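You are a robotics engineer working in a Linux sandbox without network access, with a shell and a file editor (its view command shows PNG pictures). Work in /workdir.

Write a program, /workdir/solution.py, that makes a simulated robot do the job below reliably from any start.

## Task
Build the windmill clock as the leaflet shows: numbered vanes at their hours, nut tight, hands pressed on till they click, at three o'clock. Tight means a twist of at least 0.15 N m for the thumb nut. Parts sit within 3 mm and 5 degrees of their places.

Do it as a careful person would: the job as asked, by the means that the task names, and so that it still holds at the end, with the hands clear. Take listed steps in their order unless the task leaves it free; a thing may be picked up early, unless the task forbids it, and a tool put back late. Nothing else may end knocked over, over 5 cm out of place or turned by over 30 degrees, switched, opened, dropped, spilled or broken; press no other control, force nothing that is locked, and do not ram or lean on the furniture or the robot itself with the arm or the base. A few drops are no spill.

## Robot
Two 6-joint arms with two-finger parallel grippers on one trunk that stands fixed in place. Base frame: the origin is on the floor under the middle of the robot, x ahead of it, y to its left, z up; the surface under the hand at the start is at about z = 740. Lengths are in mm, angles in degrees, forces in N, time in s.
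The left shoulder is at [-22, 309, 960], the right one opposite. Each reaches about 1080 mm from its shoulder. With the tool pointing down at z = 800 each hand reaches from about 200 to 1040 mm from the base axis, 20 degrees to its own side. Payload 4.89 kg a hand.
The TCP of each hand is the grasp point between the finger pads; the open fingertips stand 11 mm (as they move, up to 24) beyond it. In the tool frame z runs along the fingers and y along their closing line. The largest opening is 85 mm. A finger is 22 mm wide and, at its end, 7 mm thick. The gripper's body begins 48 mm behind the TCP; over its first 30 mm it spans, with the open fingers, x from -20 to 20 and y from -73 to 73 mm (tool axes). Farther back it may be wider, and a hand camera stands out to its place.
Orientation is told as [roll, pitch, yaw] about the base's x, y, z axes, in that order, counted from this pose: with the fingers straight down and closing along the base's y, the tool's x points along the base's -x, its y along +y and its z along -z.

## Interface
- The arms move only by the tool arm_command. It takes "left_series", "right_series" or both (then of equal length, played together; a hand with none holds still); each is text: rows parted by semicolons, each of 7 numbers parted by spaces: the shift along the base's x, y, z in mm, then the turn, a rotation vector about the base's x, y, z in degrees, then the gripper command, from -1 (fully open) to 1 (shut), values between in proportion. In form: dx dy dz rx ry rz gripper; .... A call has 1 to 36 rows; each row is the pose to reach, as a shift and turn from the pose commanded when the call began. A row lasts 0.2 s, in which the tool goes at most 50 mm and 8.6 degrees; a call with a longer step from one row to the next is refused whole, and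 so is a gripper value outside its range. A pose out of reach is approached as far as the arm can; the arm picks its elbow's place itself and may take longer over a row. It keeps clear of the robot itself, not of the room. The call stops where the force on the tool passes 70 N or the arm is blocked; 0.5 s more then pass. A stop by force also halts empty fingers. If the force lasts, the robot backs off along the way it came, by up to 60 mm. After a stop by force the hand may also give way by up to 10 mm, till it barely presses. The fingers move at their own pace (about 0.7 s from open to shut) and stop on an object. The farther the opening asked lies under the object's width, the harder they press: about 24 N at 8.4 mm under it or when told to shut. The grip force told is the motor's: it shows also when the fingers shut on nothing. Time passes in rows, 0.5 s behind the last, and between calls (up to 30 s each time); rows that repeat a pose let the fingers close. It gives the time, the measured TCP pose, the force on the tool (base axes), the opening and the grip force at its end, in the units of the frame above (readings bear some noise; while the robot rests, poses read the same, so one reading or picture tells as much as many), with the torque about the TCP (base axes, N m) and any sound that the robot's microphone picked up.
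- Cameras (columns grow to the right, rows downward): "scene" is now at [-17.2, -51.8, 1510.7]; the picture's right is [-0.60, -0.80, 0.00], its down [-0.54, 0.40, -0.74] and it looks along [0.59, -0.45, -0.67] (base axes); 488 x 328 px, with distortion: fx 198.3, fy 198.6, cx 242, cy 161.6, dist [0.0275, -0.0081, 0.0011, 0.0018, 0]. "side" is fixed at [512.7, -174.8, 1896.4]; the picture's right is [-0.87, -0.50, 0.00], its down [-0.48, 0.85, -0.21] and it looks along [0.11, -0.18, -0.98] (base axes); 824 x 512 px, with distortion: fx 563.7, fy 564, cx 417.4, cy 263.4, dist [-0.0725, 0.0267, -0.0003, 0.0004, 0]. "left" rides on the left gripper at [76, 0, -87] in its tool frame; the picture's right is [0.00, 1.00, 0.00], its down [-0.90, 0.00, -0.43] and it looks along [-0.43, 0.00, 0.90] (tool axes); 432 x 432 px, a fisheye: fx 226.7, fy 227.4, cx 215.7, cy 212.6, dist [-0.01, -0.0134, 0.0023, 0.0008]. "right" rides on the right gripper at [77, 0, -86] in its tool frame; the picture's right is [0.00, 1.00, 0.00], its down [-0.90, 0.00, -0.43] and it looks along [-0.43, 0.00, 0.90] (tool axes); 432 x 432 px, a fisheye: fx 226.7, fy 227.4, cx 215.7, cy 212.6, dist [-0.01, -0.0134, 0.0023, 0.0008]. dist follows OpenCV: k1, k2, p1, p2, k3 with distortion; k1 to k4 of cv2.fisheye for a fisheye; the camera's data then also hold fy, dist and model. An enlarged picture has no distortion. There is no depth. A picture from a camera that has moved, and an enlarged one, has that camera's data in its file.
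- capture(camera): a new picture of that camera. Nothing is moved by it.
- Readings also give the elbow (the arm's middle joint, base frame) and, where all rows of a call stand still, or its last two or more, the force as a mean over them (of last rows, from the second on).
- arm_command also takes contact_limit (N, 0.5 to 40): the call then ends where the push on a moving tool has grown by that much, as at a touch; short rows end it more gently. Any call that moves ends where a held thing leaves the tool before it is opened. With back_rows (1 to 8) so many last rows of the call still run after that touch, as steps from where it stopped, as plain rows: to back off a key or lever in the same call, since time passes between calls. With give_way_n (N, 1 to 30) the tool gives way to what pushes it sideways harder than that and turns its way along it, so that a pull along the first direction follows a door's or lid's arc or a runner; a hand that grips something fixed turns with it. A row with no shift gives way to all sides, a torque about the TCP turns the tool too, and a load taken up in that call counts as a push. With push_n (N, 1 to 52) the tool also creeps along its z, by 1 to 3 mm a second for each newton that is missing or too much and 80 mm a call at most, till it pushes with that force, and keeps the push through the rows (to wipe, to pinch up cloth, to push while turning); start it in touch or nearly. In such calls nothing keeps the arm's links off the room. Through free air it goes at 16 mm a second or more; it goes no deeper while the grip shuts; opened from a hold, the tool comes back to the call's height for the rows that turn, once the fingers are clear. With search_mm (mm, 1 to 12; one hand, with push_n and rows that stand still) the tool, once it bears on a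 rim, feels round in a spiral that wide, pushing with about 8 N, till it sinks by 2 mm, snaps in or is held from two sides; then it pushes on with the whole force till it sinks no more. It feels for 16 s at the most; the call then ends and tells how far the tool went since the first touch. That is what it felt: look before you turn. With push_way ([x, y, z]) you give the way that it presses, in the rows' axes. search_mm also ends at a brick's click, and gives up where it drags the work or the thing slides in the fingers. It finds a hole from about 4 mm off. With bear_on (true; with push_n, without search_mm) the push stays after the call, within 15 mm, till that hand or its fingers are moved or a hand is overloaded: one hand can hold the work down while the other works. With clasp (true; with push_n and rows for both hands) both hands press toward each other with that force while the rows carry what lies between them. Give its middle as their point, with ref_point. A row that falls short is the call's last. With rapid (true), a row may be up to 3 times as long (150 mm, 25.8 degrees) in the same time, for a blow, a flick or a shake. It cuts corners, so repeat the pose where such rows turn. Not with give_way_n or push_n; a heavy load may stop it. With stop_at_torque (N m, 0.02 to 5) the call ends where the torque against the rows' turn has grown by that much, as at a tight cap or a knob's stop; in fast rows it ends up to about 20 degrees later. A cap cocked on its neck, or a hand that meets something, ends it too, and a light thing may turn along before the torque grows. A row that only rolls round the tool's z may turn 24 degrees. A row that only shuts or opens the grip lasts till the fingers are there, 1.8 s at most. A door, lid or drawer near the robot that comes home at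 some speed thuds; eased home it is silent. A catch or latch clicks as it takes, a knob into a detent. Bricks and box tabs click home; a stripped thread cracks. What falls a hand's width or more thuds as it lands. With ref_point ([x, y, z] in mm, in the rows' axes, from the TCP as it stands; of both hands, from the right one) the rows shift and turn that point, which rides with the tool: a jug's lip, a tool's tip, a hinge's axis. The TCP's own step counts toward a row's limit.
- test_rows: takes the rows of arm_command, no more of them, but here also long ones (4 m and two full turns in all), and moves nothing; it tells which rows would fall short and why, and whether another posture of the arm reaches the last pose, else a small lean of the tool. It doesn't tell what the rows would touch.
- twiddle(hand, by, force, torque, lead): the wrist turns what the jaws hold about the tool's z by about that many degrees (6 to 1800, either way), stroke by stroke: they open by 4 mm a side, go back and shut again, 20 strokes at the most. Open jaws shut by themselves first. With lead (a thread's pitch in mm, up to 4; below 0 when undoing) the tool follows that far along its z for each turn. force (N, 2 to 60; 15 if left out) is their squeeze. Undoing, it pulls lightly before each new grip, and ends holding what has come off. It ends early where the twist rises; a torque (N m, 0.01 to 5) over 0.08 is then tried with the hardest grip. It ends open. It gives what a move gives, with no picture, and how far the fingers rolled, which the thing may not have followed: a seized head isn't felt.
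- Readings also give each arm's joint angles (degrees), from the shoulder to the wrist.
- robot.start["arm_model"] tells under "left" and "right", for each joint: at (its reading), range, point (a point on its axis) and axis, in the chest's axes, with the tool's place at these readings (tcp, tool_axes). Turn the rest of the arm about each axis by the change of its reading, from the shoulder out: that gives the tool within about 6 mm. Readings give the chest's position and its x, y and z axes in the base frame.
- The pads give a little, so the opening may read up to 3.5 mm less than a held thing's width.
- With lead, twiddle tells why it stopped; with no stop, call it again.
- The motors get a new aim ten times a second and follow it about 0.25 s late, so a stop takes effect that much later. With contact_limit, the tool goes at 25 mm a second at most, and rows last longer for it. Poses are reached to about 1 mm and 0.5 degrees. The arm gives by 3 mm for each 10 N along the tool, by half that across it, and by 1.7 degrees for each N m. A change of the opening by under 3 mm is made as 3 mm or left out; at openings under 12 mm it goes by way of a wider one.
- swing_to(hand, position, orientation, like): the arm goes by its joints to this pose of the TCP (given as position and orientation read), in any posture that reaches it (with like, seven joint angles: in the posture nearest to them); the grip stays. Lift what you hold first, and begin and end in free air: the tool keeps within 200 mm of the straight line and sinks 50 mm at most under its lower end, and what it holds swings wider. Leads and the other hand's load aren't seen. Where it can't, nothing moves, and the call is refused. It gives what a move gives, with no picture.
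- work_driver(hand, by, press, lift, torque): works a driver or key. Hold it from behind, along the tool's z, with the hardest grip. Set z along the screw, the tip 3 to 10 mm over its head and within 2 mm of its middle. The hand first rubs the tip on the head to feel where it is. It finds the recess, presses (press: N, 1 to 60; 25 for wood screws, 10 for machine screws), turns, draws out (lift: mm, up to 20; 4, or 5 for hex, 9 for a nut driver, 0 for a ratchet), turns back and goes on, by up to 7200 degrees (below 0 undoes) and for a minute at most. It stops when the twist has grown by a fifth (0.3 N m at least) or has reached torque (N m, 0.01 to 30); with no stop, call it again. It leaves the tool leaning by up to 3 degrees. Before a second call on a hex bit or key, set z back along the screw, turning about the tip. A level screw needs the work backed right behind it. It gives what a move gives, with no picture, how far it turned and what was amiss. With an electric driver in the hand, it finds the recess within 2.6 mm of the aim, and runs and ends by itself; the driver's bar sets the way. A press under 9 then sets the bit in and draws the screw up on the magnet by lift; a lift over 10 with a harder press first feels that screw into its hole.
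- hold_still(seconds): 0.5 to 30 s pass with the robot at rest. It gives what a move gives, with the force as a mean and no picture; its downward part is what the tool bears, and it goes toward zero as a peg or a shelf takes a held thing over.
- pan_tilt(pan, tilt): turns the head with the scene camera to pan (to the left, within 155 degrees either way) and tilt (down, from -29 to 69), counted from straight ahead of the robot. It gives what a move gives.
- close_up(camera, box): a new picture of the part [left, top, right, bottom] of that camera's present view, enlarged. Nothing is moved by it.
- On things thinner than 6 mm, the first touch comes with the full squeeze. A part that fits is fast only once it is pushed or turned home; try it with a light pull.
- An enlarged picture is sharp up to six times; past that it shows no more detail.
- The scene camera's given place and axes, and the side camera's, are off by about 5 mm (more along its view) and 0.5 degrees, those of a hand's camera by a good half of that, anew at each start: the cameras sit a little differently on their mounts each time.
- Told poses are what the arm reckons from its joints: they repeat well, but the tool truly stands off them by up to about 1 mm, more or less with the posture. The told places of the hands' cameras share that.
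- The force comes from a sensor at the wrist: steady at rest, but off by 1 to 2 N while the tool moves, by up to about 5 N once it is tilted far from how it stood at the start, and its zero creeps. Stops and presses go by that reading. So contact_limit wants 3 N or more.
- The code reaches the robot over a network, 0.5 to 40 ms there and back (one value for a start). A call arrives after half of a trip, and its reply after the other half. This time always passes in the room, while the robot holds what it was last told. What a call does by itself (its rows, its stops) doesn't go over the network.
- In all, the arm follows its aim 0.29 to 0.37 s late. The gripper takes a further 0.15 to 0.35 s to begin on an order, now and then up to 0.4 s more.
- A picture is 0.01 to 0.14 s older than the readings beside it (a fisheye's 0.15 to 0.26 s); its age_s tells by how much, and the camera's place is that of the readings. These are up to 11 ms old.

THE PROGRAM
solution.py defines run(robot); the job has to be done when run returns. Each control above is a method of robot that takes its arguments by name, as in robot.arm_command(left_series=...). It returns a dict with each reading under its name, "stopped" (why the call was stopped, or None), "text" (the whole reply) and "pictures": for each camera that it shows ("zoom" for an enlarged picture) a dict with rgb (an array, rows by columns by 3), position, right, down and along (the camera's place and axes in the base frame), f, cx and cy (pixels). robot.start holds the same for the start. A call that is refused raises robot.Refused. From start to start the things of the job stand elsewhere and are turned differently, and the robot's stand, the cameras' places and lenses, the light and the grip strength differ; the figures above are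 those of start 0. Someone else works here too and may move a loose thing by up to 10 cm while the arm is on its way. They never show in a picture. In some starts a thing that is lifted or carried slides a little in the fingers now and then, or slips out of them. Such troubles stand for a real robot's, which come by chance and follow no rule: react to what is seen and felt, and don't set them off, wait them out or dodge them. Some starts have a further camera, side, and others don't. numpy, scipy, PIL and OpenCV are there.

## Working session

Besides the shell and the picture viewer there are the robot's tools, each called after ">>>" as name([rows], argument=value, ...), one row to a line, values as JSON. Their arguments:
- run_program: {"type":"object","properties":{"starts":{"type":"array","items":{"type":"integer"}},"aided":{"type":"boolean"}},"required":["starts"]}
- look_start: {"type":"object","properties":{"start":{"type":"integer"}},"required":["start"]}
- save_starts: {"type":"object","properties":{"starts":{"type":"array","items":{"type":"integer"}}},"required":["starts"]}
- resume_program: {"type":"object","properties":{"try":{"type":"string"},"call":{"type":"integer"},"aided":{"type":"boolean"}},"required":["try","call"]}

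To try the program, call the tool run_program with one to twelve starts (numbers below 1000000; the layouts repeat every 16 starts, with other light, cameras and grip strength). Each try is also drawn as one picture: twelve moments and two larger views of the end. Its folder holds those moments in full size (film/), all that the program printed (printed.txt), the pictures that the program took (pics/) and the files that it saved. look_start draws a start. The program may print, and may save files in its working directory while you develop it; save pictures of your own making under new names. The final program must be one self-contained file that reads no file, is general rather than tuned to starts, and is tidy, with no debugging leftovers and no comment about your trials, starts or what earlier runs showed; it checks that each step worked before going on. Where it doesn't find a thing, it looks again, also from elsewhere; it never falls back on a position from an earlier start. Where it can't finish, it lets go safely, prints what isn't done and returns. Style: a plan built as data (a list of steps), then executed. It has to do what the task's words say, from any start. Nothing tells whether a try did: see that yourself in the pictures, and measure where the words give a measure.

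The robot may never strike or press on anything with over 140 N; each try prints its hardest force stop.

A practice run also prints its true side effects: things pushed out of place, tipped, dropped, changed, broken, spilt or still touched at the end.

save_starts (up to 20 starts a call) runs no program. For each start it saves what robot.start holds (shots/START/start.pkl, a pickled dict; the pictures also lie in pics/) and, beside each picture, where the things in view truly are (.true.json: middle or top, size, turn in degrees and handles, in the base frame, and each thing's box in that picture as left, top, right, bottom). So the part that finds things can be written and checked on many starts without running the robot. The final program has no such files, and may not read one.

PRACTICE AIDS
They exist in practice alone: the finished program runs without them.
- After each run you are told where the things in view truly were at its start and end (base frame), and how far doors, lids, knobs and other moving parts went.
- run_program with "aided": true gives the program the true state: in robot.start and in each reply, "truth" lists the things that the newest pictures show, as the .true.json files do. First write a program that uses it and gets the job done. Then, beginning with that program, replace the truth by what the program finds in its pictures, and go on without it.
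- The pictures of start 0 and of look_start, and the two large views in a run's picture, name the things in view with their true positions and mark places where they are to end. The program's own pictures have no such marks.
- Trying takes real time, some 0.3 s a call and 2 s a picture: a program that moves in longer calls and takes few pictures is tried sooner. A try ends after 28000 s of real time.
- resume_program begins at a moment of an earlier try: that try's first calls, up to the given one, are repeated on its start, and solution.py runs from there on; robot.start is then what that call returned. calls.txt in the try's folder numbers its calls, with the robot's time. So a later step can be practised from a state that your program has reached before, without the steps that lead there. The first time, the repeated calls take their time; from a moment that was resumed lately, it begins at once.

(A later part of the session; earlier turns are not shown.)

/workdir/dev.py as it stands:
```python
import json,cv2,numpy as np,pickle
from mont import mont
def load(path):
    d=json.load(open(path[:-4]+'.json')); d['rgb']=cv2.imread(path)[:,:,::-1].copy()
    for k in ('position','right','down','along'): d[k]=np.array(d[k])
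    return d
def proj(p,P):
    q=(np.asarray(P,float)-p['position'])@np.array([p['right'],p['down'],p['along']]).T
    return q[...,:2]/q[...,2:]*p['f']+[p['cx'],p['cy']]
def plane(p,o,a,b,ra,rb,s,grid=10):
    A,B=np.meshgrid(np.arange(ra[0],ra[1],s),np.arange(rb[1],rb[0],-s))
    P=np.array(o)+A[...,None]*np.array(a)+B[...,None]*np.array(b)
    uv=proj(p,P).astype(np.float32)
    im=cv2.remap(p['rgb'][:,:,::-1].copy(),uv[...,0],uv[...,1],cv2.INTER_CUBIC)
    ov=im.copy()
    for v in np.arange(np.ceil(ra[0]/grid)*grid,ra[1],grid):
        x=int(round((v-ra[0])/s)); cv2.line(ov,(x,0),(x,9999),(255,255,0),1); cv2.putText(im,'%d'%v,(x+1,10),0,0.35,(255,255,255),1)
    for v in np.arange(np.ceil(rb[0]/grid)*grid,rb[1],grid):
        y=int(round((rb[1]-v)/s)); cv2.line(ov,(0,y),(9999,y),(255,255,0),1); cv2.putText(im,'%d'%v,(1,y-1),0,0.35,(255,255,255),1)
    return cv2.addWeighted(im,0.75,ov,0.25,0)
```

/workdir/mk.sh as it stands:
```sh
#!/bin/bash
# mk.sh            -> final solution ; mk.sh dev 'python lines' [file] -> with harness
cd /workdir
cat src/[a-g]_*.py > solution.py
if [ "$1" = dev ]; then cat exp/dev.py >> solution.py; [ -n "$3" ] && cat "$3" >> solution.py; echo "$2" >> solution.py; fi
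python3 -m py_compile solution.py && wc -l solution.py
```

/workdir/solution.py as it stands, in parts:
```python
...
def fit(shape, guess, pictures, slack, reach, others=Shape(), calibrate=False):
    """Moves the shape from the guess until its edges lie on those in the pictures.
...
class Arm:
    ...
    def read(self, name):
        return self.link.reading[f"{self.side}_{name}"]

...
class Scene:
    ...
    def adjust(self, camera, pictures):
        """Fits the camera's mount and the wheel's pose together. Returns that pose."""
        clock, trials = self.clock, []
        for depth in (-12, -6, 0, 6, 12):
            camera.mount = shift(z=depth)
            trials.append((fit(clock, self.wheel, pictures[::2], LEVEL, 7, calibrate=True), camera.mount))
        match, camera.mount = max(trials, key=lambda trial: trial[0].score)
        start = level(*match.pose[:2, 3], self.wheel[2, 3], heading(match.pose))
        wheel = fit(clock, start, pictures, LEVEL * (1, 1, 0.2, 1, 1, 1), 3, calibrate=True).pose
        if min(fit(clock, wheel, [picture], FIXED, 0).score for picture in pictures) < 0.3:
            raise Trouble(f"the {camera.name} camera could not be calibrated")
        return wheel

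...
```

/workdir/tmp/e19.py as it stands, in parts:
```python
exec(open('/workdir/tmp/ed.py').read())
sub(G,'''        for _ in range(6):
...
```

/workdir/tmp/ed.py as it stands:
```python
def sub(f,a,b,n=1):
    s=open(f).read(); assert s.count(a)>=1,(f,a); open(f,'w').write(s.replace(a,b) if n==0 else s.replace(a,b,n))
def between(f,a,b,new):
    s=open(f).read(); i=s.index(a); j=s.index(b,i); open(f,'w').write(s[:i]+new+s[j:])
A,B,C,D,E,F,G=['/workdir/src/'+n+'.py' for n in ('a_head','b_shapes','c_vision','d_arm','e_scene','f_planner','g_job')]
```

```bash
cd /workdir; cat > tmp/e20.py <<'E'
exec(open('/workdir/tmp/ed.py').read())
sub(E,'clock, trials = self.clock, []','clock, fits = self.clock, []')
sub(E,'trials.append((fit(','fits.append((fit(')
sub(E,'max(trials, key=lambda trial: trial[0].score)','max(fits, key=lambda pair: pair[0].score)')
E
python3 tmp/e20.py; ./mk.sh; awk 'length>120' solution.py; grep -n "trial\|log(\|dev" solution.py; python3 -c "import ast;ast.parse(open('/workdir/solution.py').read())"; cp solution.py tmp/final_v1.py; md5sum solution.py
```

```text
1830 solution.py
560:    tone = np.log(cv2.GaussianBlur(image, (0, 0), 0.7) + 25)
22ed331a2cb788ad892510dff98a23b2  solution.py
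```

>>> run_program(starts=[224,226,228,229,230,231,232,233,234,235,237,238])

```text
start 224: the program ran to its end; ended at 814 s after 518 calls; force stops 0; side effects: none; picture: runs/051_start224/film.png
truly, at the start (base frame, mm): plain vane middle [439.0, -551.0, 753.0], turned -135.0 degrees; plain vane middle [743.0, -247.0, 753.0], turned -135.0 degrees; number three vane middle [902.0, -314.0, 754.0], turned 45.0 degrees; plain vane middle [345.0, -645.0, 753.0], turned -135.0 degrees; plain vane middle [789.0, -201.0, 753.0], turned 45.0 degrees; number six vane middle [392.0, -598.0, 754.0], turned 45.0 degrees; plain vane middle [934.0, -92.0, 753.0], turned 149.0 degrees; plain vane middle [856.0, -360.0, 753.0], turned -135.0 degrees; number nine vane middle [836.0, -154.0, 754.0], turned -135.0 degrees; plain vane middle [949.0, -267.0, 753.0], turned -135.0 degrees; plain vane middle [1027.0, -177.0, 749.0], turned -135.0 degrees; hub cover middle [562.0, -712.0, 757.0], turned 20.0 degrees; thumb nut middle [311.0, -713.0, 754.0], turned 162.0 degrees; hour hand middle [440.0, -744.0, 754.0], turned -45.0 degrees; minute hand middle [351.0, -794.0, 754.0], turned 93.0 degrees
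truly, at the end (base frame, mm): plain vane middle [678.0, -548.0, 773.0], turned -165.0 degrees; plain vane middle [565.0, -482.0, 773.0], turned 105.0 degrees; number three vane middle [588.0, -524.0, 774.0], turned 135.0 degrees; plain vane middle [678.0, -370.0, 773.0], turned -15.0 degrees; plain vane middle [565.0, -435.0, 773.0], turned 75.0 degrees; number six vane middle [589.0, -393.0, 774.0], turned 44.0 degrees; plain vane middle [743.0, -436.0, 773.0], turned -75.0 degrees; plain vane middle [630.0, -548.0, 773.0], turned 165.0 degrees; number nine vane middle [720.0, -394.0, 774.0], turned -45.0 degrees; plain vane middle [631.0, -370.0, 773.0], turned 15.0 degrees; plain vane middle [743.0, -483.0, 773.0], turned -105.0 degrees; hub cover middle [654.0, -459.0, 786.0], turned 15.0 degrees; thumb nut middle [654.0, -459.0, 799.0], turned 146.0 degrees; hour hand middle [631.0, -482.0, 811.0], turned -135.0 degrees; minute hand middle [689.0, -494.0, 822.0], turned -135.0 degrees; clock frame middle [666.0, -471.0, 787.0], turned -135.0 degrees
set vane (III at 3): the fingers did not get hold of the III
set vane (plain at 11): the plain lies out of reach
set vane (plain at 11): the fingers did not get hold of the plain
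The nut is tight: it bore 0.26 N m.
The clock is built.

start 226: the program ran to its end; ended at 768 s after 494 calls; force stops 0; side effects: none; picture: runs/051_start226/film.png
truly, at the start (base frame, mm): plain vane middle [700.0, -180.0, 753.0], turned -90.0 degrees; plain vane middle [700.0, 250.0, 753.0], turned -90.0 degrees; number three vane middle [860.0, 316.0, 754.0], turned 90.0 degrees; plain vane middle [700.0, -312.0, 753.0], turned -90.0 degrees; plain vane middle [700.0, 316.0, 753.0], turned 90.0 degrees; number six vane middle [700.0, -246.0, 754.0], turned 90.0 degrees; plain vane middle [700.0, 448.0, 753.0], turned 90.0 degrees; plain vane middle [860.0, 250.0, 753.0], turned -90.0 degrees; number nine vane middle [700.0, 382.0, 754.0], turned -90.0 degrees; plain vane middle [860.0, 382.0, 753.0], turned -90.0 degrees; plain vane middle [970.0, 510.0, 748.0], turned -159.0 degrees; hub cover middle [844.0, -214.0, 757.0], turned -179.0 degrees; thumb nut middle [699.0, -411.0, 754.0], turned 28.0 degrees; hour hand middle [838.0, -315.0, 754.0], turned 0.0 degrees; minute hand middle [894.0, -428.0, 745.0], turned -95.0 degrees; clock frame middle [802.0, 35.0, 787.0], turned -90.0 degrees
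truly, at the end (base frame, mm): plain vane middle [866.0, -10.0, 773.0], turned -120.0 degrees; plain vane middle [739.0, -43.0, 773.0], turned 150.0 degrees; number three vane middle [786.0, -56.0, 774.0], turned 180.0 degrees; plain vane middle [831.0, 116.0, 773.0], turned -30.0 degrees; plain vane middle [706.0, -9.0, 773.0], turned 120.0 degrees; number six vane middle [694.0, 37.0, 774.0], turned 90.0 degrees; plain vane middle [706.0, 83.0, 773.0], turned 60.0 degrees; plain vane middle [832.0, -43.0, 773.0], turned -150.0 degrees; number nine vane middle [786.0, 129.0, 774.0], turned 0.0 degrees; plain vane middle [740.0, 116.0, 773.0], turned 30.0 degrees; plain vane middle [865.0, 82.0, 773.0], turned -60.0 degrees; hub cover middle [785.0, 36.0, 786.0], turned -157.0 degrees; thumb nut middle [786.0, 37.0, 799.0], turned 10.0 degrees; hour hand middle [786.0, 4.0, 811.0], turned -90.0 degrees; minute hand middle [835.0, 36.0, 822.0], turned -91.0 degrees
The nut is tight: it bore 0.24 N m.
press hand (minute hand at 12): the minute hand slipped out of the fingers
The clock is built.

start 228: the program ran to its end; ended at 727 s after 458 calls; force stops 0; side effects: none; picture: runs/051_start228/film.png
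truly, at the start (base frame, mm): plain vane middle [700.0, -180.0, 753.0], turned -90.0 degrees; plain vane middle [700.0, 250.0, 753.0], turned -90.0 degrees; number three vane middle [860.0, 316.0, 754.0], turned 90.0 degrees; plain vane middle [700.0, -312.0, 753.0], turned -90.0 degrees; plain vane middle [700.0, 316.0, 753.0], turned 90.0 degrees; number six vane middle [700.0, -246.0, 754.0], turned 90.0 degrees; plain vane middle [687.0, 469.0, 753.0], turned 116.0 degrees; plain vane middle [860.0, 250.0, 753.0], turned -90.0 degrees; number nine vane middle [700.0, 382.0, 754.0], turned -90.0 degrees; plain vane middle [860.0, 382.0, 753.0], turned -90.0 degrees; plain vane middle [847.0, 493.0, 753.0], turned -144.0 degrees; hub cover middle [860.0, -208.0, 757.0], turned 0.0 degrees; thumb nut middle [746.0, -422.0, 751.0], turned -56.0 degrees; hour hand middle [838.0, -315.0, 754.0], turned 0.0 degrees; minute hand middle [855.0, -370.0, 754.0], turned -90.0 degrees; clock frame middle [802.0, 35.0, 787.0], turned -90.0 degrees
truly, at the end (base frame, mm): plain vane middle [867.0, -10.0, 773.0], turned -120.0 degrees; plain vane middle [741.0, -44.0, 773.0], turned 150.0 degrees; number three vane middle [787.0, -57.0, 774.0], turned -180.0 degrees; plain vane middle [866.0, 81.0, 773.0], turned -60.0 degrees; plain vane middle [707.0, -11.0, 773.0], turned 120.0 degrees; number six vane middle [694.0, 35.0, 774.0], turned 90.0 degrees; plain vane middle [707.0, 82.0, 773.0], turned 60.0 degrees; plain vane middle [833.0, -44.0, 773.0], turned -150.0 degrees; number nine vane middle [787.0, 128.0, 774.0], turned 0.0 degrees; plain vane middle [740.0, 115.0, 773.0], turned 31.0 degrees; plain vane middle [833.0, 115.0, 773.0], turned -29.0 degrees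; hub cover middle [787.0, 36.0, 786.0], turned 9.0 degrees; thumb nut middle [787.0, 35.0, 799.0], turned 103.0 degrees; hour hand middle [787.0, 3.0, 811.0], turned -89.0 degrees; minute hand middle [836.0, 36.0, 822.0], turned -89.0 degrees
The nut is tight: it bore 0.26 N m.
The clock is built.

start 229: the program ran to its end; ended at 771 s after 484 calls; force stops 0; side effects: none; picture: runs/051_start229/film.png
truly, at the start (base frame, mm): plain vane middle [750.0, -180.0, 753.0], turned -90.0 degrees; plain vane middle [750.0, 250.0, 753.0], turned -90.0 degrees; number three vane middle [910.0, 316.0, 754.0], turned 90.0 degrees; plain vane middle [750.0, -312.0, 753.0], turned -90.0 degrees; plain vane middle [750.0, 316.0, 753.0], turned 90.0 degrees; number six vane middle [750.0, -246.0, 754.0], turned 90.0 degrees; plain vane middle [689.0, 483.0, 754.0], turned -6.0 degrees; plain vane middle [910.0, 250.0, 753.0], turned -90.0 degrees; number nine vane middle [750.0, 382.0, 754.0], turned -90.0 degrees; plain vane middle [910.0, 382.0, 753.0], turned -90.0 degrees; plain vane middle [910.0, 448.0, 753.0], turned 90.0 degrees; hub cover middle [920.0, -215.0, 757.0], turned -90.0 degrees; thumb nut middle [726.0, -386.0, 754.0], turned -176.0 degrees; hour hand middle [888.0, -315.0, 754.0], turned 0.0 degrees; minute hand middle [834.0, -452.0, 745.0], turned 108.0 degrees; clock frame middle [852.0, 35.0, 787.0], turned -90.0 degrees
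truly, at the end (base frame, mm): plain vane middle [915.0, -9.0, 773.0], turned -120.0 degrees; plain vane middle [881.0, -43.0, 773.0], turned -149.0 degrees; number three vane middle [835.0, -56.0, 774.0], turned -180.0 degrees; plain vane middle [914.0, 83.0, 773.0], turned -60.0 degrees; plain vane middle [755.0, -10.0, 773.0], turned 120.0 degrees; number six vane middle [743.0, 36.0, 774.0], turned 91.0 degrees; plain vane middle [881.0, 117.0, 773.0], turned -30.0 degrees; plain vane middle [789.0, -44.0, 773.0], turned 150.0 degrees; number nine vane middle [834.0, 129.0, 774.0], turned 0.0 degrees; plain vane middle [788.0, 116.0, 773.0], turned 30.0 degrees; plain vane middle [755.0, 82.0, 773.0], turned 60.0 degrees; hub cover middle [835.0, 36.0, 786.0], turned -84.0 degrees; thumb nut middle [835.0, 37.0, 799.0], turned 160.0 degrees; hour hand middle [835.0, 4.0, 811.0], turned -89.0 degrees; minute hand middle [885.0, 37.0, 822.0], turned -90.0 degrees
The nut is tight: it bore 0.26 N m.
The clock is built.

start 230: the program ran to its end; ended at 840 s after 533 calls; force stops 0; side effects: none; picture: runs/051_start230/film.png
truly, at the start (base frame, mm): plain vane middle [704.0, -195.0, 753.0], turned -91.0 degrees; plain vane middle [750.0, 200.0, 753.0], turned -90.0 degrees; number three vane middle [910.0, 266.0, 754.0], turned 90.0 degrees; plain vane middle [750.0, -362.0, 753.0], turned -90.0 degrees; plain vane middle [750.0, 266.0, 753.0], turned 90.0 degrees; number six vane middle [750.0, -296.0, 754.0], turned 90.0 degrees; plain vane middle [757.0, 455.0, 751.0], turned -151.0 degrees; plain vane middle [910.0, 200.0, 753.0], turned -90.0 degrees; number nine vane middle [750.0, 332.0, 754.0], turned -90.0 degrees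; plain vane middle [910.0, 332.0, 753.0], turned -90.0 degrees; plain vane middle [995.0, 450.0, 751.0], turned -123.0 degrees; hub cover middle [920.0, -265.0, 757.0], turned -90.0 degrees; thumb nut middle [769.0, -446.0, 754.0], turned 103.0 degrees; hour hand middle [888.0, -365.0, 754.0], turned 0.0 degrees; minute hand middle [901.0, -473.0, 745.0], turned -88.0 degrees; clock frame middle [852.0, -15.0, 787.0], turned -90.0 degrees
truly, at the end (base frame, mm): plain vane middle [916.0, -62.0, 773.0], turned -120.0 degrees; plain vane middle [790.0, -96.0, 773.0], turned 150.0 degrees; number three vane middle [836.0, -109.0, 774.0], turned 180.0 degrees; plain vane middle [882.0, -95.0, 773.0], turned -150.0 degrees; plain vane middle [755.0, 30.0, 773.0], turned 60.0 degrees; number six vane middle [743.0, -16.0, 774.0], turned 90.0 degrees; plain vane middle [881.0, 63.0, 773.0], turned -29.0 degrees; plain vane middle [756.0, -62.0, 773.0], turned 120.0 degrees; number nine vane middle [835.0, 76.0, 774.0], turned 1.0 degrees; plain vane middle [790.0, 63.0, 773.0], turned 30.0 degrees; plain vane middle [915.0, 30.0, 773.0], turned -60.0 degrees; hub cover middle [836.0, -16.0, 786.0], turned -66.0 degrees; thumb nut middle [835.0, -16.0, 799.0], turned 69.0 degrees; hour hand middle [836.0, -49.0, 811.0], turned -90.0 degrees; minute hand middle [885.0, -16.0, 822.0], turned -90.0 degrees
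set vane (III at 3): the III slipped out of the fingers
set vane (VI at 6): the VI slipped out of the fingers
The nut is tight: it bore 0.28 N m.
The clock is built.

start 231: the program ran to its end; ended at 778 s after 487 calls; force stops 0; side effects: none; picture: runs/051_start231/film.png
truly, at the start (base frame, mm): plain vane middle [750.0, -230.0, 753.0], turned -90.0 degrees; plain vane middle [750.0, 200.0, 753.0], turned -90.0 degrees; number three vane middle [910.0, 266.0, 754.0], turned 90.0 degrees; plain vane middle [750.0, -362.0, 753.0], turned -90.0 degrees; plain vane middle [750.0, 266.0, 753.0], turned 90.0 degrees; number six vane middle [750.0, -296.0, 754.0], turned 90.0 degrees; plain vane middle [727.0, 458.0, 751.0], turned 139.0 degrees; plain vane middle [910.0, 200.0, 753.0], turned -90.0 degrees; number nine vane middle [750.0, 332.0, 754.0], turned -90.0 degrees; plain vane middle [910.0, 332.0, 753.0], turned -90.0 degrees; plain vane middle [922.0, 400.0, 753.0], turned 89.0 degrees; hub cover middle [931.0, -476.0, 755.0], turned 41.0 degrees; thumb nut middle [765.0, -495.0, 745.0], turned -94.0 degrees; hour hand middle [888.0, -365.0, 754.0], turned 0.0 degrees; minute hand middle [771.0, -425.0, 754.0], turned 83.0 degrees; clock frame middle [852.0, -15.0, 787.0], turned -90.0 degrees
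truly, at the end (base frame, mm): plain vane middle [916.0, -61.0, 773.0], turned -119.0 degrees; plain vane middle [883.0, -95.0, 773.0], turned -149.0 degrees; number three vane middle [837.0, -108.0, 774.0], turned -180.0 degrees; plain vane middle [882.0, 64.0, 773.0], turned -30.0 degrees; plain vane middle [757.0, -62.0, 773.0], turned 121.0 degrees; number six vane middle [744.0, -16.0, 774.0], turned 90.0 degrees; plain vane middle [916.0, 31.0, 773.0], turned -59.0 degrees; plain vane middle [791.0, -96.0, 773.0], turned 151.0 degrees; number nine vane middle [836.0, 76.0, 774.0], turned 1.0 degrees; plain vane middle [790.0, 64.0, 773.0], turned 31.0 degrees; plain vane middle [756.0, 30.0, 773.0], turned 61.0 degrees; hub cover middle [837.0, -16.0, 786.0], turned 37.0 degrees; thumb nut middle [837.0, -16.0, 799.0], turned -111.0 degrees; hour hand middle [837.0, -48.0, 811.0], turned -89.0 degrees; minute hand middle [886.0, -15.0, 822.0], turned -89.0 degrees
The nut is tight: it bore 0.29 N m.
The clock is built.

start 232: the program ran to its end; ended at 769 s after 487 calls; force stops 0; side effects: none; picture: runs/051_start232/film.png
truly, at the start (base frame, mm): plain vane middle [750.0, -230.0, 753.0], turned -90.0 degrees; plain vane middle [750.0, 200.0, 753.0], turned -90.0 degrees; number three vane middle [910.0, 266.0, 754.0], turned 90.0 degrees; plain vane middle [750.0, -362.0, 753.0], turned -90.0 degrees; plain vane middle [750.0, 266.0, 753.0], turned 90.0 degrees; number six vane middle [750.0, -296.0, 754.0], turned 90.0 degrees; plain vane middle [706.0, 432.0, 753.0], turned 138.0 degrees; plain vane middle [910.0, 200.0, 753.0], turned -90.0 degrees; number nine vane middle [750.0, 332.0, 754.0], turned -90.0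 degrees; plain vane middle [910.0, 332.0, 753.0], turned -90.0 degrees; plain vane middle [895.0, 436.0, 753.0], turned 173.0 degrees; hub cover middle [920.0, -265.0, 757.0], turned -90.0 degrees; thumb nut middle [734.0, -495.0, 745.0], turned -132.0 degrees; hour hand middle [888.0, -365.0, 754.0], turned 0.0 degrees; minute hand middle [890.0, -468.0, 754.0], turned -41.0 degrees
truly, at the end (base frame, mm): plain vane middle [914.0, -60.0, 773.0], turned -120.0 degrees; plain vane middle [788.0, -94.0, 773.0], turned 150.0 degrees; number three vane middle [835.0, -106.0, 774.0], turned -180.0 degrees; plain vane middle [881.0, -94.0, 773.0], turned -150.0 degrees; plain vane middle [754.0, 32.0, 773.0], turned 60.0 degrees; number six vane middle [743.0, -14.0, 774.0], turned 90.0 degrees; plain vane middle [914.0, 32.0, 773.0], turned -60.0 degrees; plain vane middle [754.0, -60.0, 773.0], turned 120.0 degrees; number nine vane middle [834.0, 78.0, 774.0], turned 0.0 degrees; plain vane middle [788.0, 66.0, 773.0], turned 31.0 degrees; plain vane middle [880.0, 65.0, 773.0], turned -29.0 degrees; hub cover middle [835.0, -14.0, 786.0], turned -81.0 degrees; thumb nut middle [835.0, -14.0, 799.0], turned -140.0 degrees; hour hand middle [835.0, -47.0, 811.0], turned -90.0 degrees; minute hand middle [884.0, -14.0, 822.0], turned -90.0 degrees
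The nut is tight: it bore 0.26 N m.
The clock is built.

start 233: the program ran to its end; ended at 746 s after 482 calls; force stops 0; side effects: none; picture: runs/051_start233/film.png
truly, at the start (base frame, mm): plain vane middle [750.0, -180.0, 753.0], turned -90.0 degrees; plain vane middle [750.0, 250.0, 753.0], turned -90.0 degrees; number three vane middle [910.0, 316.0, 754.0], turned 90.0 degrees; plain vane middle [750.0, -312.0, 753.0], turned -90.0 degrees; plain vane middle [750.0, 316.0, 753.0], turned 90.0 degrees; number six vane middle [750.0, -246.0, 754.0], turned 90.0 degrees; plain vane middle [745.0, 487.0, 753.0], turned -128.0 degrees; plain vane middle [910.0, 250.0, 753.0], turned -90.0 degrees; number nine vane middle [750.0, 382.0, 754.0], turned -90.0 degrees; plain vane middle [910.0, 382.0, 753.0], turned -90.0 degrees; plain vane middle [952.0, 480.0, 753.0], turned 135.0 degrees; hub cover middle [949.0, -206.0, 757.0], turned -2.0 degrees; thumb nut middle [794.0, -380.0, 754.0], turned 117.0 degrees; hour hand middle [914.0, -314.0, 754.0], turned 22.0 degrees; minute hand middle [851.0, -465.0, 750.0], turned 170.0 degrees; clock frame middle [852.0, 35.0, 787.0], turned -90.0 degrees
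truly, at the end (base frame, mm): plain vane middle [913.0, -11.0, 773.0], turned -120.0 degrees; plain vane middle [879.0, -45.0, 773.0], turned -150.0 degrees; number three vane middle [833.0, -57.0, 774.0], turned 180.0 degrees; plain vane middle [913.0, 81.0, 773.0], turned -60.0 degrees; plain vane middle [753.0, -11.0, 773.0], turned 120.0 degrees; number six vane middle [741.0, 35.0, 774.0], turned 90.0 degrees; plain vane middle [879.0, 115.0, 773.0], turned -30.0 degrees; plain vane middle [787.0, -45.0, 773.0], turned 150.0 degrees; number nine vane middle [832.0, 127.0, 774.0], turned 1.0 degrees; plain vane middle [786.0, 115.0, 773.0], turned 30.0 degrees; plain vane middle [753.0, 81.0, 773.0], turned 60.0 degrees; hub cover middle [833.0, 35.0, 786.0], turned -8.0 degrees; thumb nut middle [833.0, 35.0, 799.0], turned 98.0 degrees; hour hand middle [834.0, 2.0, 811.0], turned -89.0 degrees; minute hand middle [883.0, 36.0, 822.0], turned -89.0 degrees
The nut is tight: it bore 0.28 N m.
The clock is built.

start 234: the program ran to its end; ended at 716 s after 434 calls; force stops 0; side effects: none; picture: runs/051_start234/film.png
truly, at the start (base frame, mm): plain vane middle [439.0, -551.0, 753.0], turned -135.0 degrees; plain vane middle [743.0, -247.0, 753.0], turned -135.0 degrees; number three vane middle [902.0, -314.0, 754.0], turned 45.0 degrees; plain vane middle [345.0, -645.0, 753.0], turned -135.0 degrees; plain vane middle [789.0, -201.0, 753.0], turned 45.0 degrees; number six vane middle [392.0, -598.0, 754.0], turned 45.0 degrees; plain vane middle [895.0, -58.0, 752.0], turned 64.0 degrees; plain vane middle [856.0, -360.0, 753.0], turned -135.0 degrees; number nine vane middle [836.0, -154.0, 754.0], turned -135.0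 degrees; plain vane middle [949.0, -267.0, 753.0], turned -135.0 degrees; plain vane middle [974.0, -144.0, 753.0], turned -40.0 degrees; hub cover middle [534.0, -696.0, 757.0], turned -135.0 degrees; thumb nut middle [251.0, -702.0, 752.0], turned -14.0 degrees; hour hand middle [440.0, -744.0, 754.0], turned -45.0 degrees; minute hand middle [415.0, -781.0, 754.0], turned 45.0 degrees
truly, at the end (base frame, mm): plain vane middle [675.0, -551.0, 773.0], turned -165.0 degrees; plain vane middle [563.0, -486.0, 773.0], turned 105.0 degrees; number three vane middle [586.0, -527.0, 774.0], turned 135.0 degrees; plain vane middle [675.0, -372.0, 773.0], turned -15.0 degrees; plain vane middle [562.0, -438.0, 773.0], turned 75.0 degrees; number six vane middle [586.0, -397.0, 774.0], turned 45.0 degrees; plain vane middle [741.0, -438.0, 773.0], turned -75.0 degrees; plain vane middle [627.0, -551.0, 773.0], turned 165.0 degrees; number nine vane middle [716.0, -396.0, 774.0], turned -45.0 degrees; plain vane middle [627.0, -373.0, 773.0], turned 16.0 degrees; plain vane middle [740.0, -485.0, 773.0], turned -105.0 degrees; hub cover middle [652.0, -462.0, 786.0], turned -111.0 degrees; thumb nut middle [651.0, -462.0, 799.0], turned 25.0 degrees; hour hand middle [629.0, -485.0, 811.0], turned -134.0 degrees; minute hand middle [687.0, -496.0, 822.0], turned -135.0 degrees; clock frame middle [663.0, -474.0, 787.0], turned -135.0 degrees
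The nut is tight: it bore 0.26 N m.
The clock is built.

start 235: the program ran to its end; ended at 665 s after 438 calls; force stops 0; side effects: none; picture: runs/051_start235/film.png
truly, at the start (base frame, mm): plain vane middle [700.0, -230.0, 753.0], turned -90.0 degrees; plain vane middle [700.0, 200.0, 753.0], turned -90.0 degrees; number three vane middle [860.0, 266.0, 754.0], turned 90.0 degrees; plain vane middle [700.0, -362.0, 753.0], turned -90.0 degrees; plain vane middle [700.0, 266.0, 753.0], turned 90.0 degrees; number six vane middle [700.0, -296.0, 754.0], turned 90.0 degrees; plain vane middle [680.0, 442.0, 752.0], turned 91.0 degrees; plain vane middle [860.0, 200.0, 753.0], turned -90.0 degrees; number nine vane middle [700.0, 332.0, 754.0], turned -90.0 degrees; plain vane middle [860.0, 332.0, 753.0], turned -90.0 degrees; plain vane middle [952.0, 410.0, 753.0], turned 84.0 degrees; hub cover middle [870.0, -265.0, 757.0], turned -90.0 degrees; thumb nut middle [714.0, -457.0, 754.0], turned 116.0 degrees; hour hand middle [838.0, -365.0, 754.0], turned 0.0 degrees; minute hand middle [849.0, -492.0, 745.0], turned -99.0 degrees; clock frame middle [802.0, -15.0, 787.0], turned -90.0 degrees
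truly, at the end (base frame, mm): plain vane middle [866.0, -60.0, 773.0], turned -120.0 degrees; plain vane middle [832.0, -93.0, 773.0], turned -151.0 degrees; number three vane middle [786.0, -105.0, 774.0], turned 180.0 degrees; plain vane middle [740.0, -93.0, 773.0], turned 150.0 degrees; plain vane middle [707.0, -59.0, 773.0], turned 120.0 degrees; number six vane middle [695.0, -13.0, 774.0], turned 90.0 degrees; plain vane middle [867.0, 32.0, 773.0], turned -60.0 degrees; plain vane middle [741.0, 66.0, 773.0], turned 30.0 degrees; number nine vane middle [787.0, 79.0, 774.0], turned 0.0 degrees; plain vane middle [833.0, 66.0, 773.0], turned -30.0 degrees; plain vane middle [707.0, 33.0, 773.0], turned 60.0 degrees; hub cover middle [787.0, -13.0, 786.0], turned -85.0 degrees; thumb nut middle [787.0, -14.0, 799.0], turned 98.0 degrees; hour hand middle [787.0, -46.0, 811.0], turned -90.0 degrees; minute hand middle [836.0, -14.0, 822.0], turned -90.0 degrees
The nut is tight: it bore 0.28 N m.
The clock is built.

start 237: the program ran to its end; ended at 780 s after 482 calls; force stops 0; side effects: none; picture: runs/051_start237/film.png
truly, at the start (base frame, mm): plain vane middle [800.0, -180.0, 753.0], turned -90.0 degrees; plain vane middle [800.0, 250.0, 753.0], turned -90.0 degrees; number three vane middle [960.0, 316.0, 754.0], turned 90.0 degrees; plain vane middle [800.0, -312.0, 753.0], turned -90.0 degrees; plain vane middle [800.0, 316.0, 753.0], turned 90.0 degrees; number six vane middle [800.0, -246.0, 754.0], turned 90.0 degrees; plain vane middle [786.0, 482.0, 753.0], turned -87.0 degrees; plain vane middle [960.0, 250.0, 753.0], turned -90.0 degrees; number nine vane middle [800.0, 382.0, 754.0], turned -90.0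 degrees; plain vane middle [960.0, 382.0, 753.0], turned -90.0 degrees; plain vane middle [960.0, 448.0, 753.0], turned 90.0 degrees; hub cover middle [959.0, -215.0, 757.0], turned -89.0 degrees; thumb nut middle [812.0, -401.0, 754.0], turned 47.0 degrees; hour hand middle [938.0, -315.0, 754.0], turned 0.0 degrees; minute hand middle [965.0, -434.0, 754.0], turned 151.0 degrees
truly, at the end (base frame, mm): plain vane middle [929.0, -45.0, 773.0], turned -150.0 degrees; plain vane middle [963.0, -12.0, 773.0], turned -120.0 degrees; number three vane middle [883.0, -58.0, 774.0], turned 180.0 degrees; plain vane middle [837.0, -45.0, 773.0], turned 150.0 degrees; plain vane middle [803.0, -11.0, 773.0], turned 120.0 degrees; number six vane middle [791.0, 35.0, 774.0], turned 90.0 degrees; plain vane middle [838.0, 115.0, 773.0], turned 30.0 degrees; plain vane middle [930.0, 114.0, 773.0], turned -30.0 degrees; number nine vane middle [884.0, 127.0, 774.0], turned 0.0 degrees; plain vane middle [963.0, 80.0, 773.0], turned -60.0 degrees; plain vane middle [803.0, 81.0, 773.0], turned 60.0 degrees; hub cover middle [884.0, 35.0, 786.0], turned -95.0 degrees; thumb nut middle [883.0, 35.0, 799.0], turned 39.0 degrees; hour hand middle [884.0, 2.0, 811.0], turned -89.0 degrees; minute hand middle [933.0, 35.0, 822.0], turned -90.0 degrees; door middle [100.0, -622.0, 999.0], turned to 0.0 degrees (shut 0.0, open 100.0)
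truly, parts that move: door turns from 0 (shut) to 100 (open) degrees: 0 at the start, 0 to 0 on the way, 0 at the end
The nut is tight: it bore 0.29 N m.
The clock is built.

start 238: the program ran to its end; ended at 881 s after 539 calls; force stops 0; side effects: none; picture: runs/051_start238/film.png
truly, at the start (base frame, mm): plain vane middle [800.0, -230.0, 753.0], turned -90.0 degrees; plain vane middle [800.0, 200.0, 753.0], turned -90.0 degrees; number three vane middle [960.0, 266.0, 754.0], turned 90.0 degrees; plain vane middle [800.0, -362.0, 753.0], turned -90.0 degrees; plain vane middle [800.0, 266.0, 753.0], turned 90.0 degrees; number six vane middle [800.0, -296.0, 754.0], turned 90.0 degrees; plain vane middle [788.0, 443.0, 752.0], turned 122.0 degrees; plain vane middle [960.0, 200.0, 753.0], turned -90.0 degrees; number nine vane middle [800.0, 332.0, 754.0], turned -90.0 degrees; plain vane middle [960.0, 332.0, 753.0], turned -90.0 degrees; plain vane middle [959.0, 438.0, 753.0], turned 105.0 degrees; hub cover middle [970.0, -265.0, 757.0], turned -90.0 degrees; thumb nut middle [789.0, -451.0, 754.0], turned -30.0 degrees; hour hand middle [938.0, -365.0, 754.0], turned 0.0 degrees; minute hand middle [884.0, -417.0, 754.0], turned 94.0 degrees; clock frame middle [902.0, -15.0, 787.0], turned -90.0 degrees
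truly, at the end (base frame, mm): plain vane middle [963.0, -61.0, 773.0], turned -120.0 degrees; plain vane middle [837.0, -95.0, 773.0], turned 150.0 degrees; number three vane middle [883.0, -107.0, 774.0], turned 180.0 degrees; plain vane middle [929.0, -95.0, 773.0], turned -149.0 degrees; plain vane middle [804.0, -61.0, 773.0], turned 120.0 degrees; number six vane middle [792.0, -15.0, 774.0], turned 90.0 degrees; plain vane middle [963.0, 31.0, 773.0], turned -60.0 degrees; plain vane middle [837.0, 64.0, 773.0], turned 31.0 degrees; number nine vane middle [883.0, 77.0, 774.0], turned 0.0 degrees; plain vane middle [929.0, 64.0, 773.0], turned -29.0 degrees; plain vane middle [804.0, 31.0, 773.0], turned 61.0 degrees; hub cover middle [883.0, -15.0, 786.0], turned -109.0 degrees; thumb nut middle [883.0, -15.0, 799.0], turned -51.0 degrees; hour hand middle [883.0, -47.0, 811.0], turned -90.0 degrees; minute hand middle [933.0, -15.0, 822.0], turned -90.0 degrees
set vane (plain at 2): the plain slipped out of the fingers
set vane (plain at 5): the plain slipped out of the fingers
The nut is tight: it bore 0.27 N m.
press hand (hour hand at 3): the hour hand slipped out of the fingers
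The clock is built.
```

```bash
cd /workdir; ./mk.sh dev ''
```

```text
1945 solution.py
```

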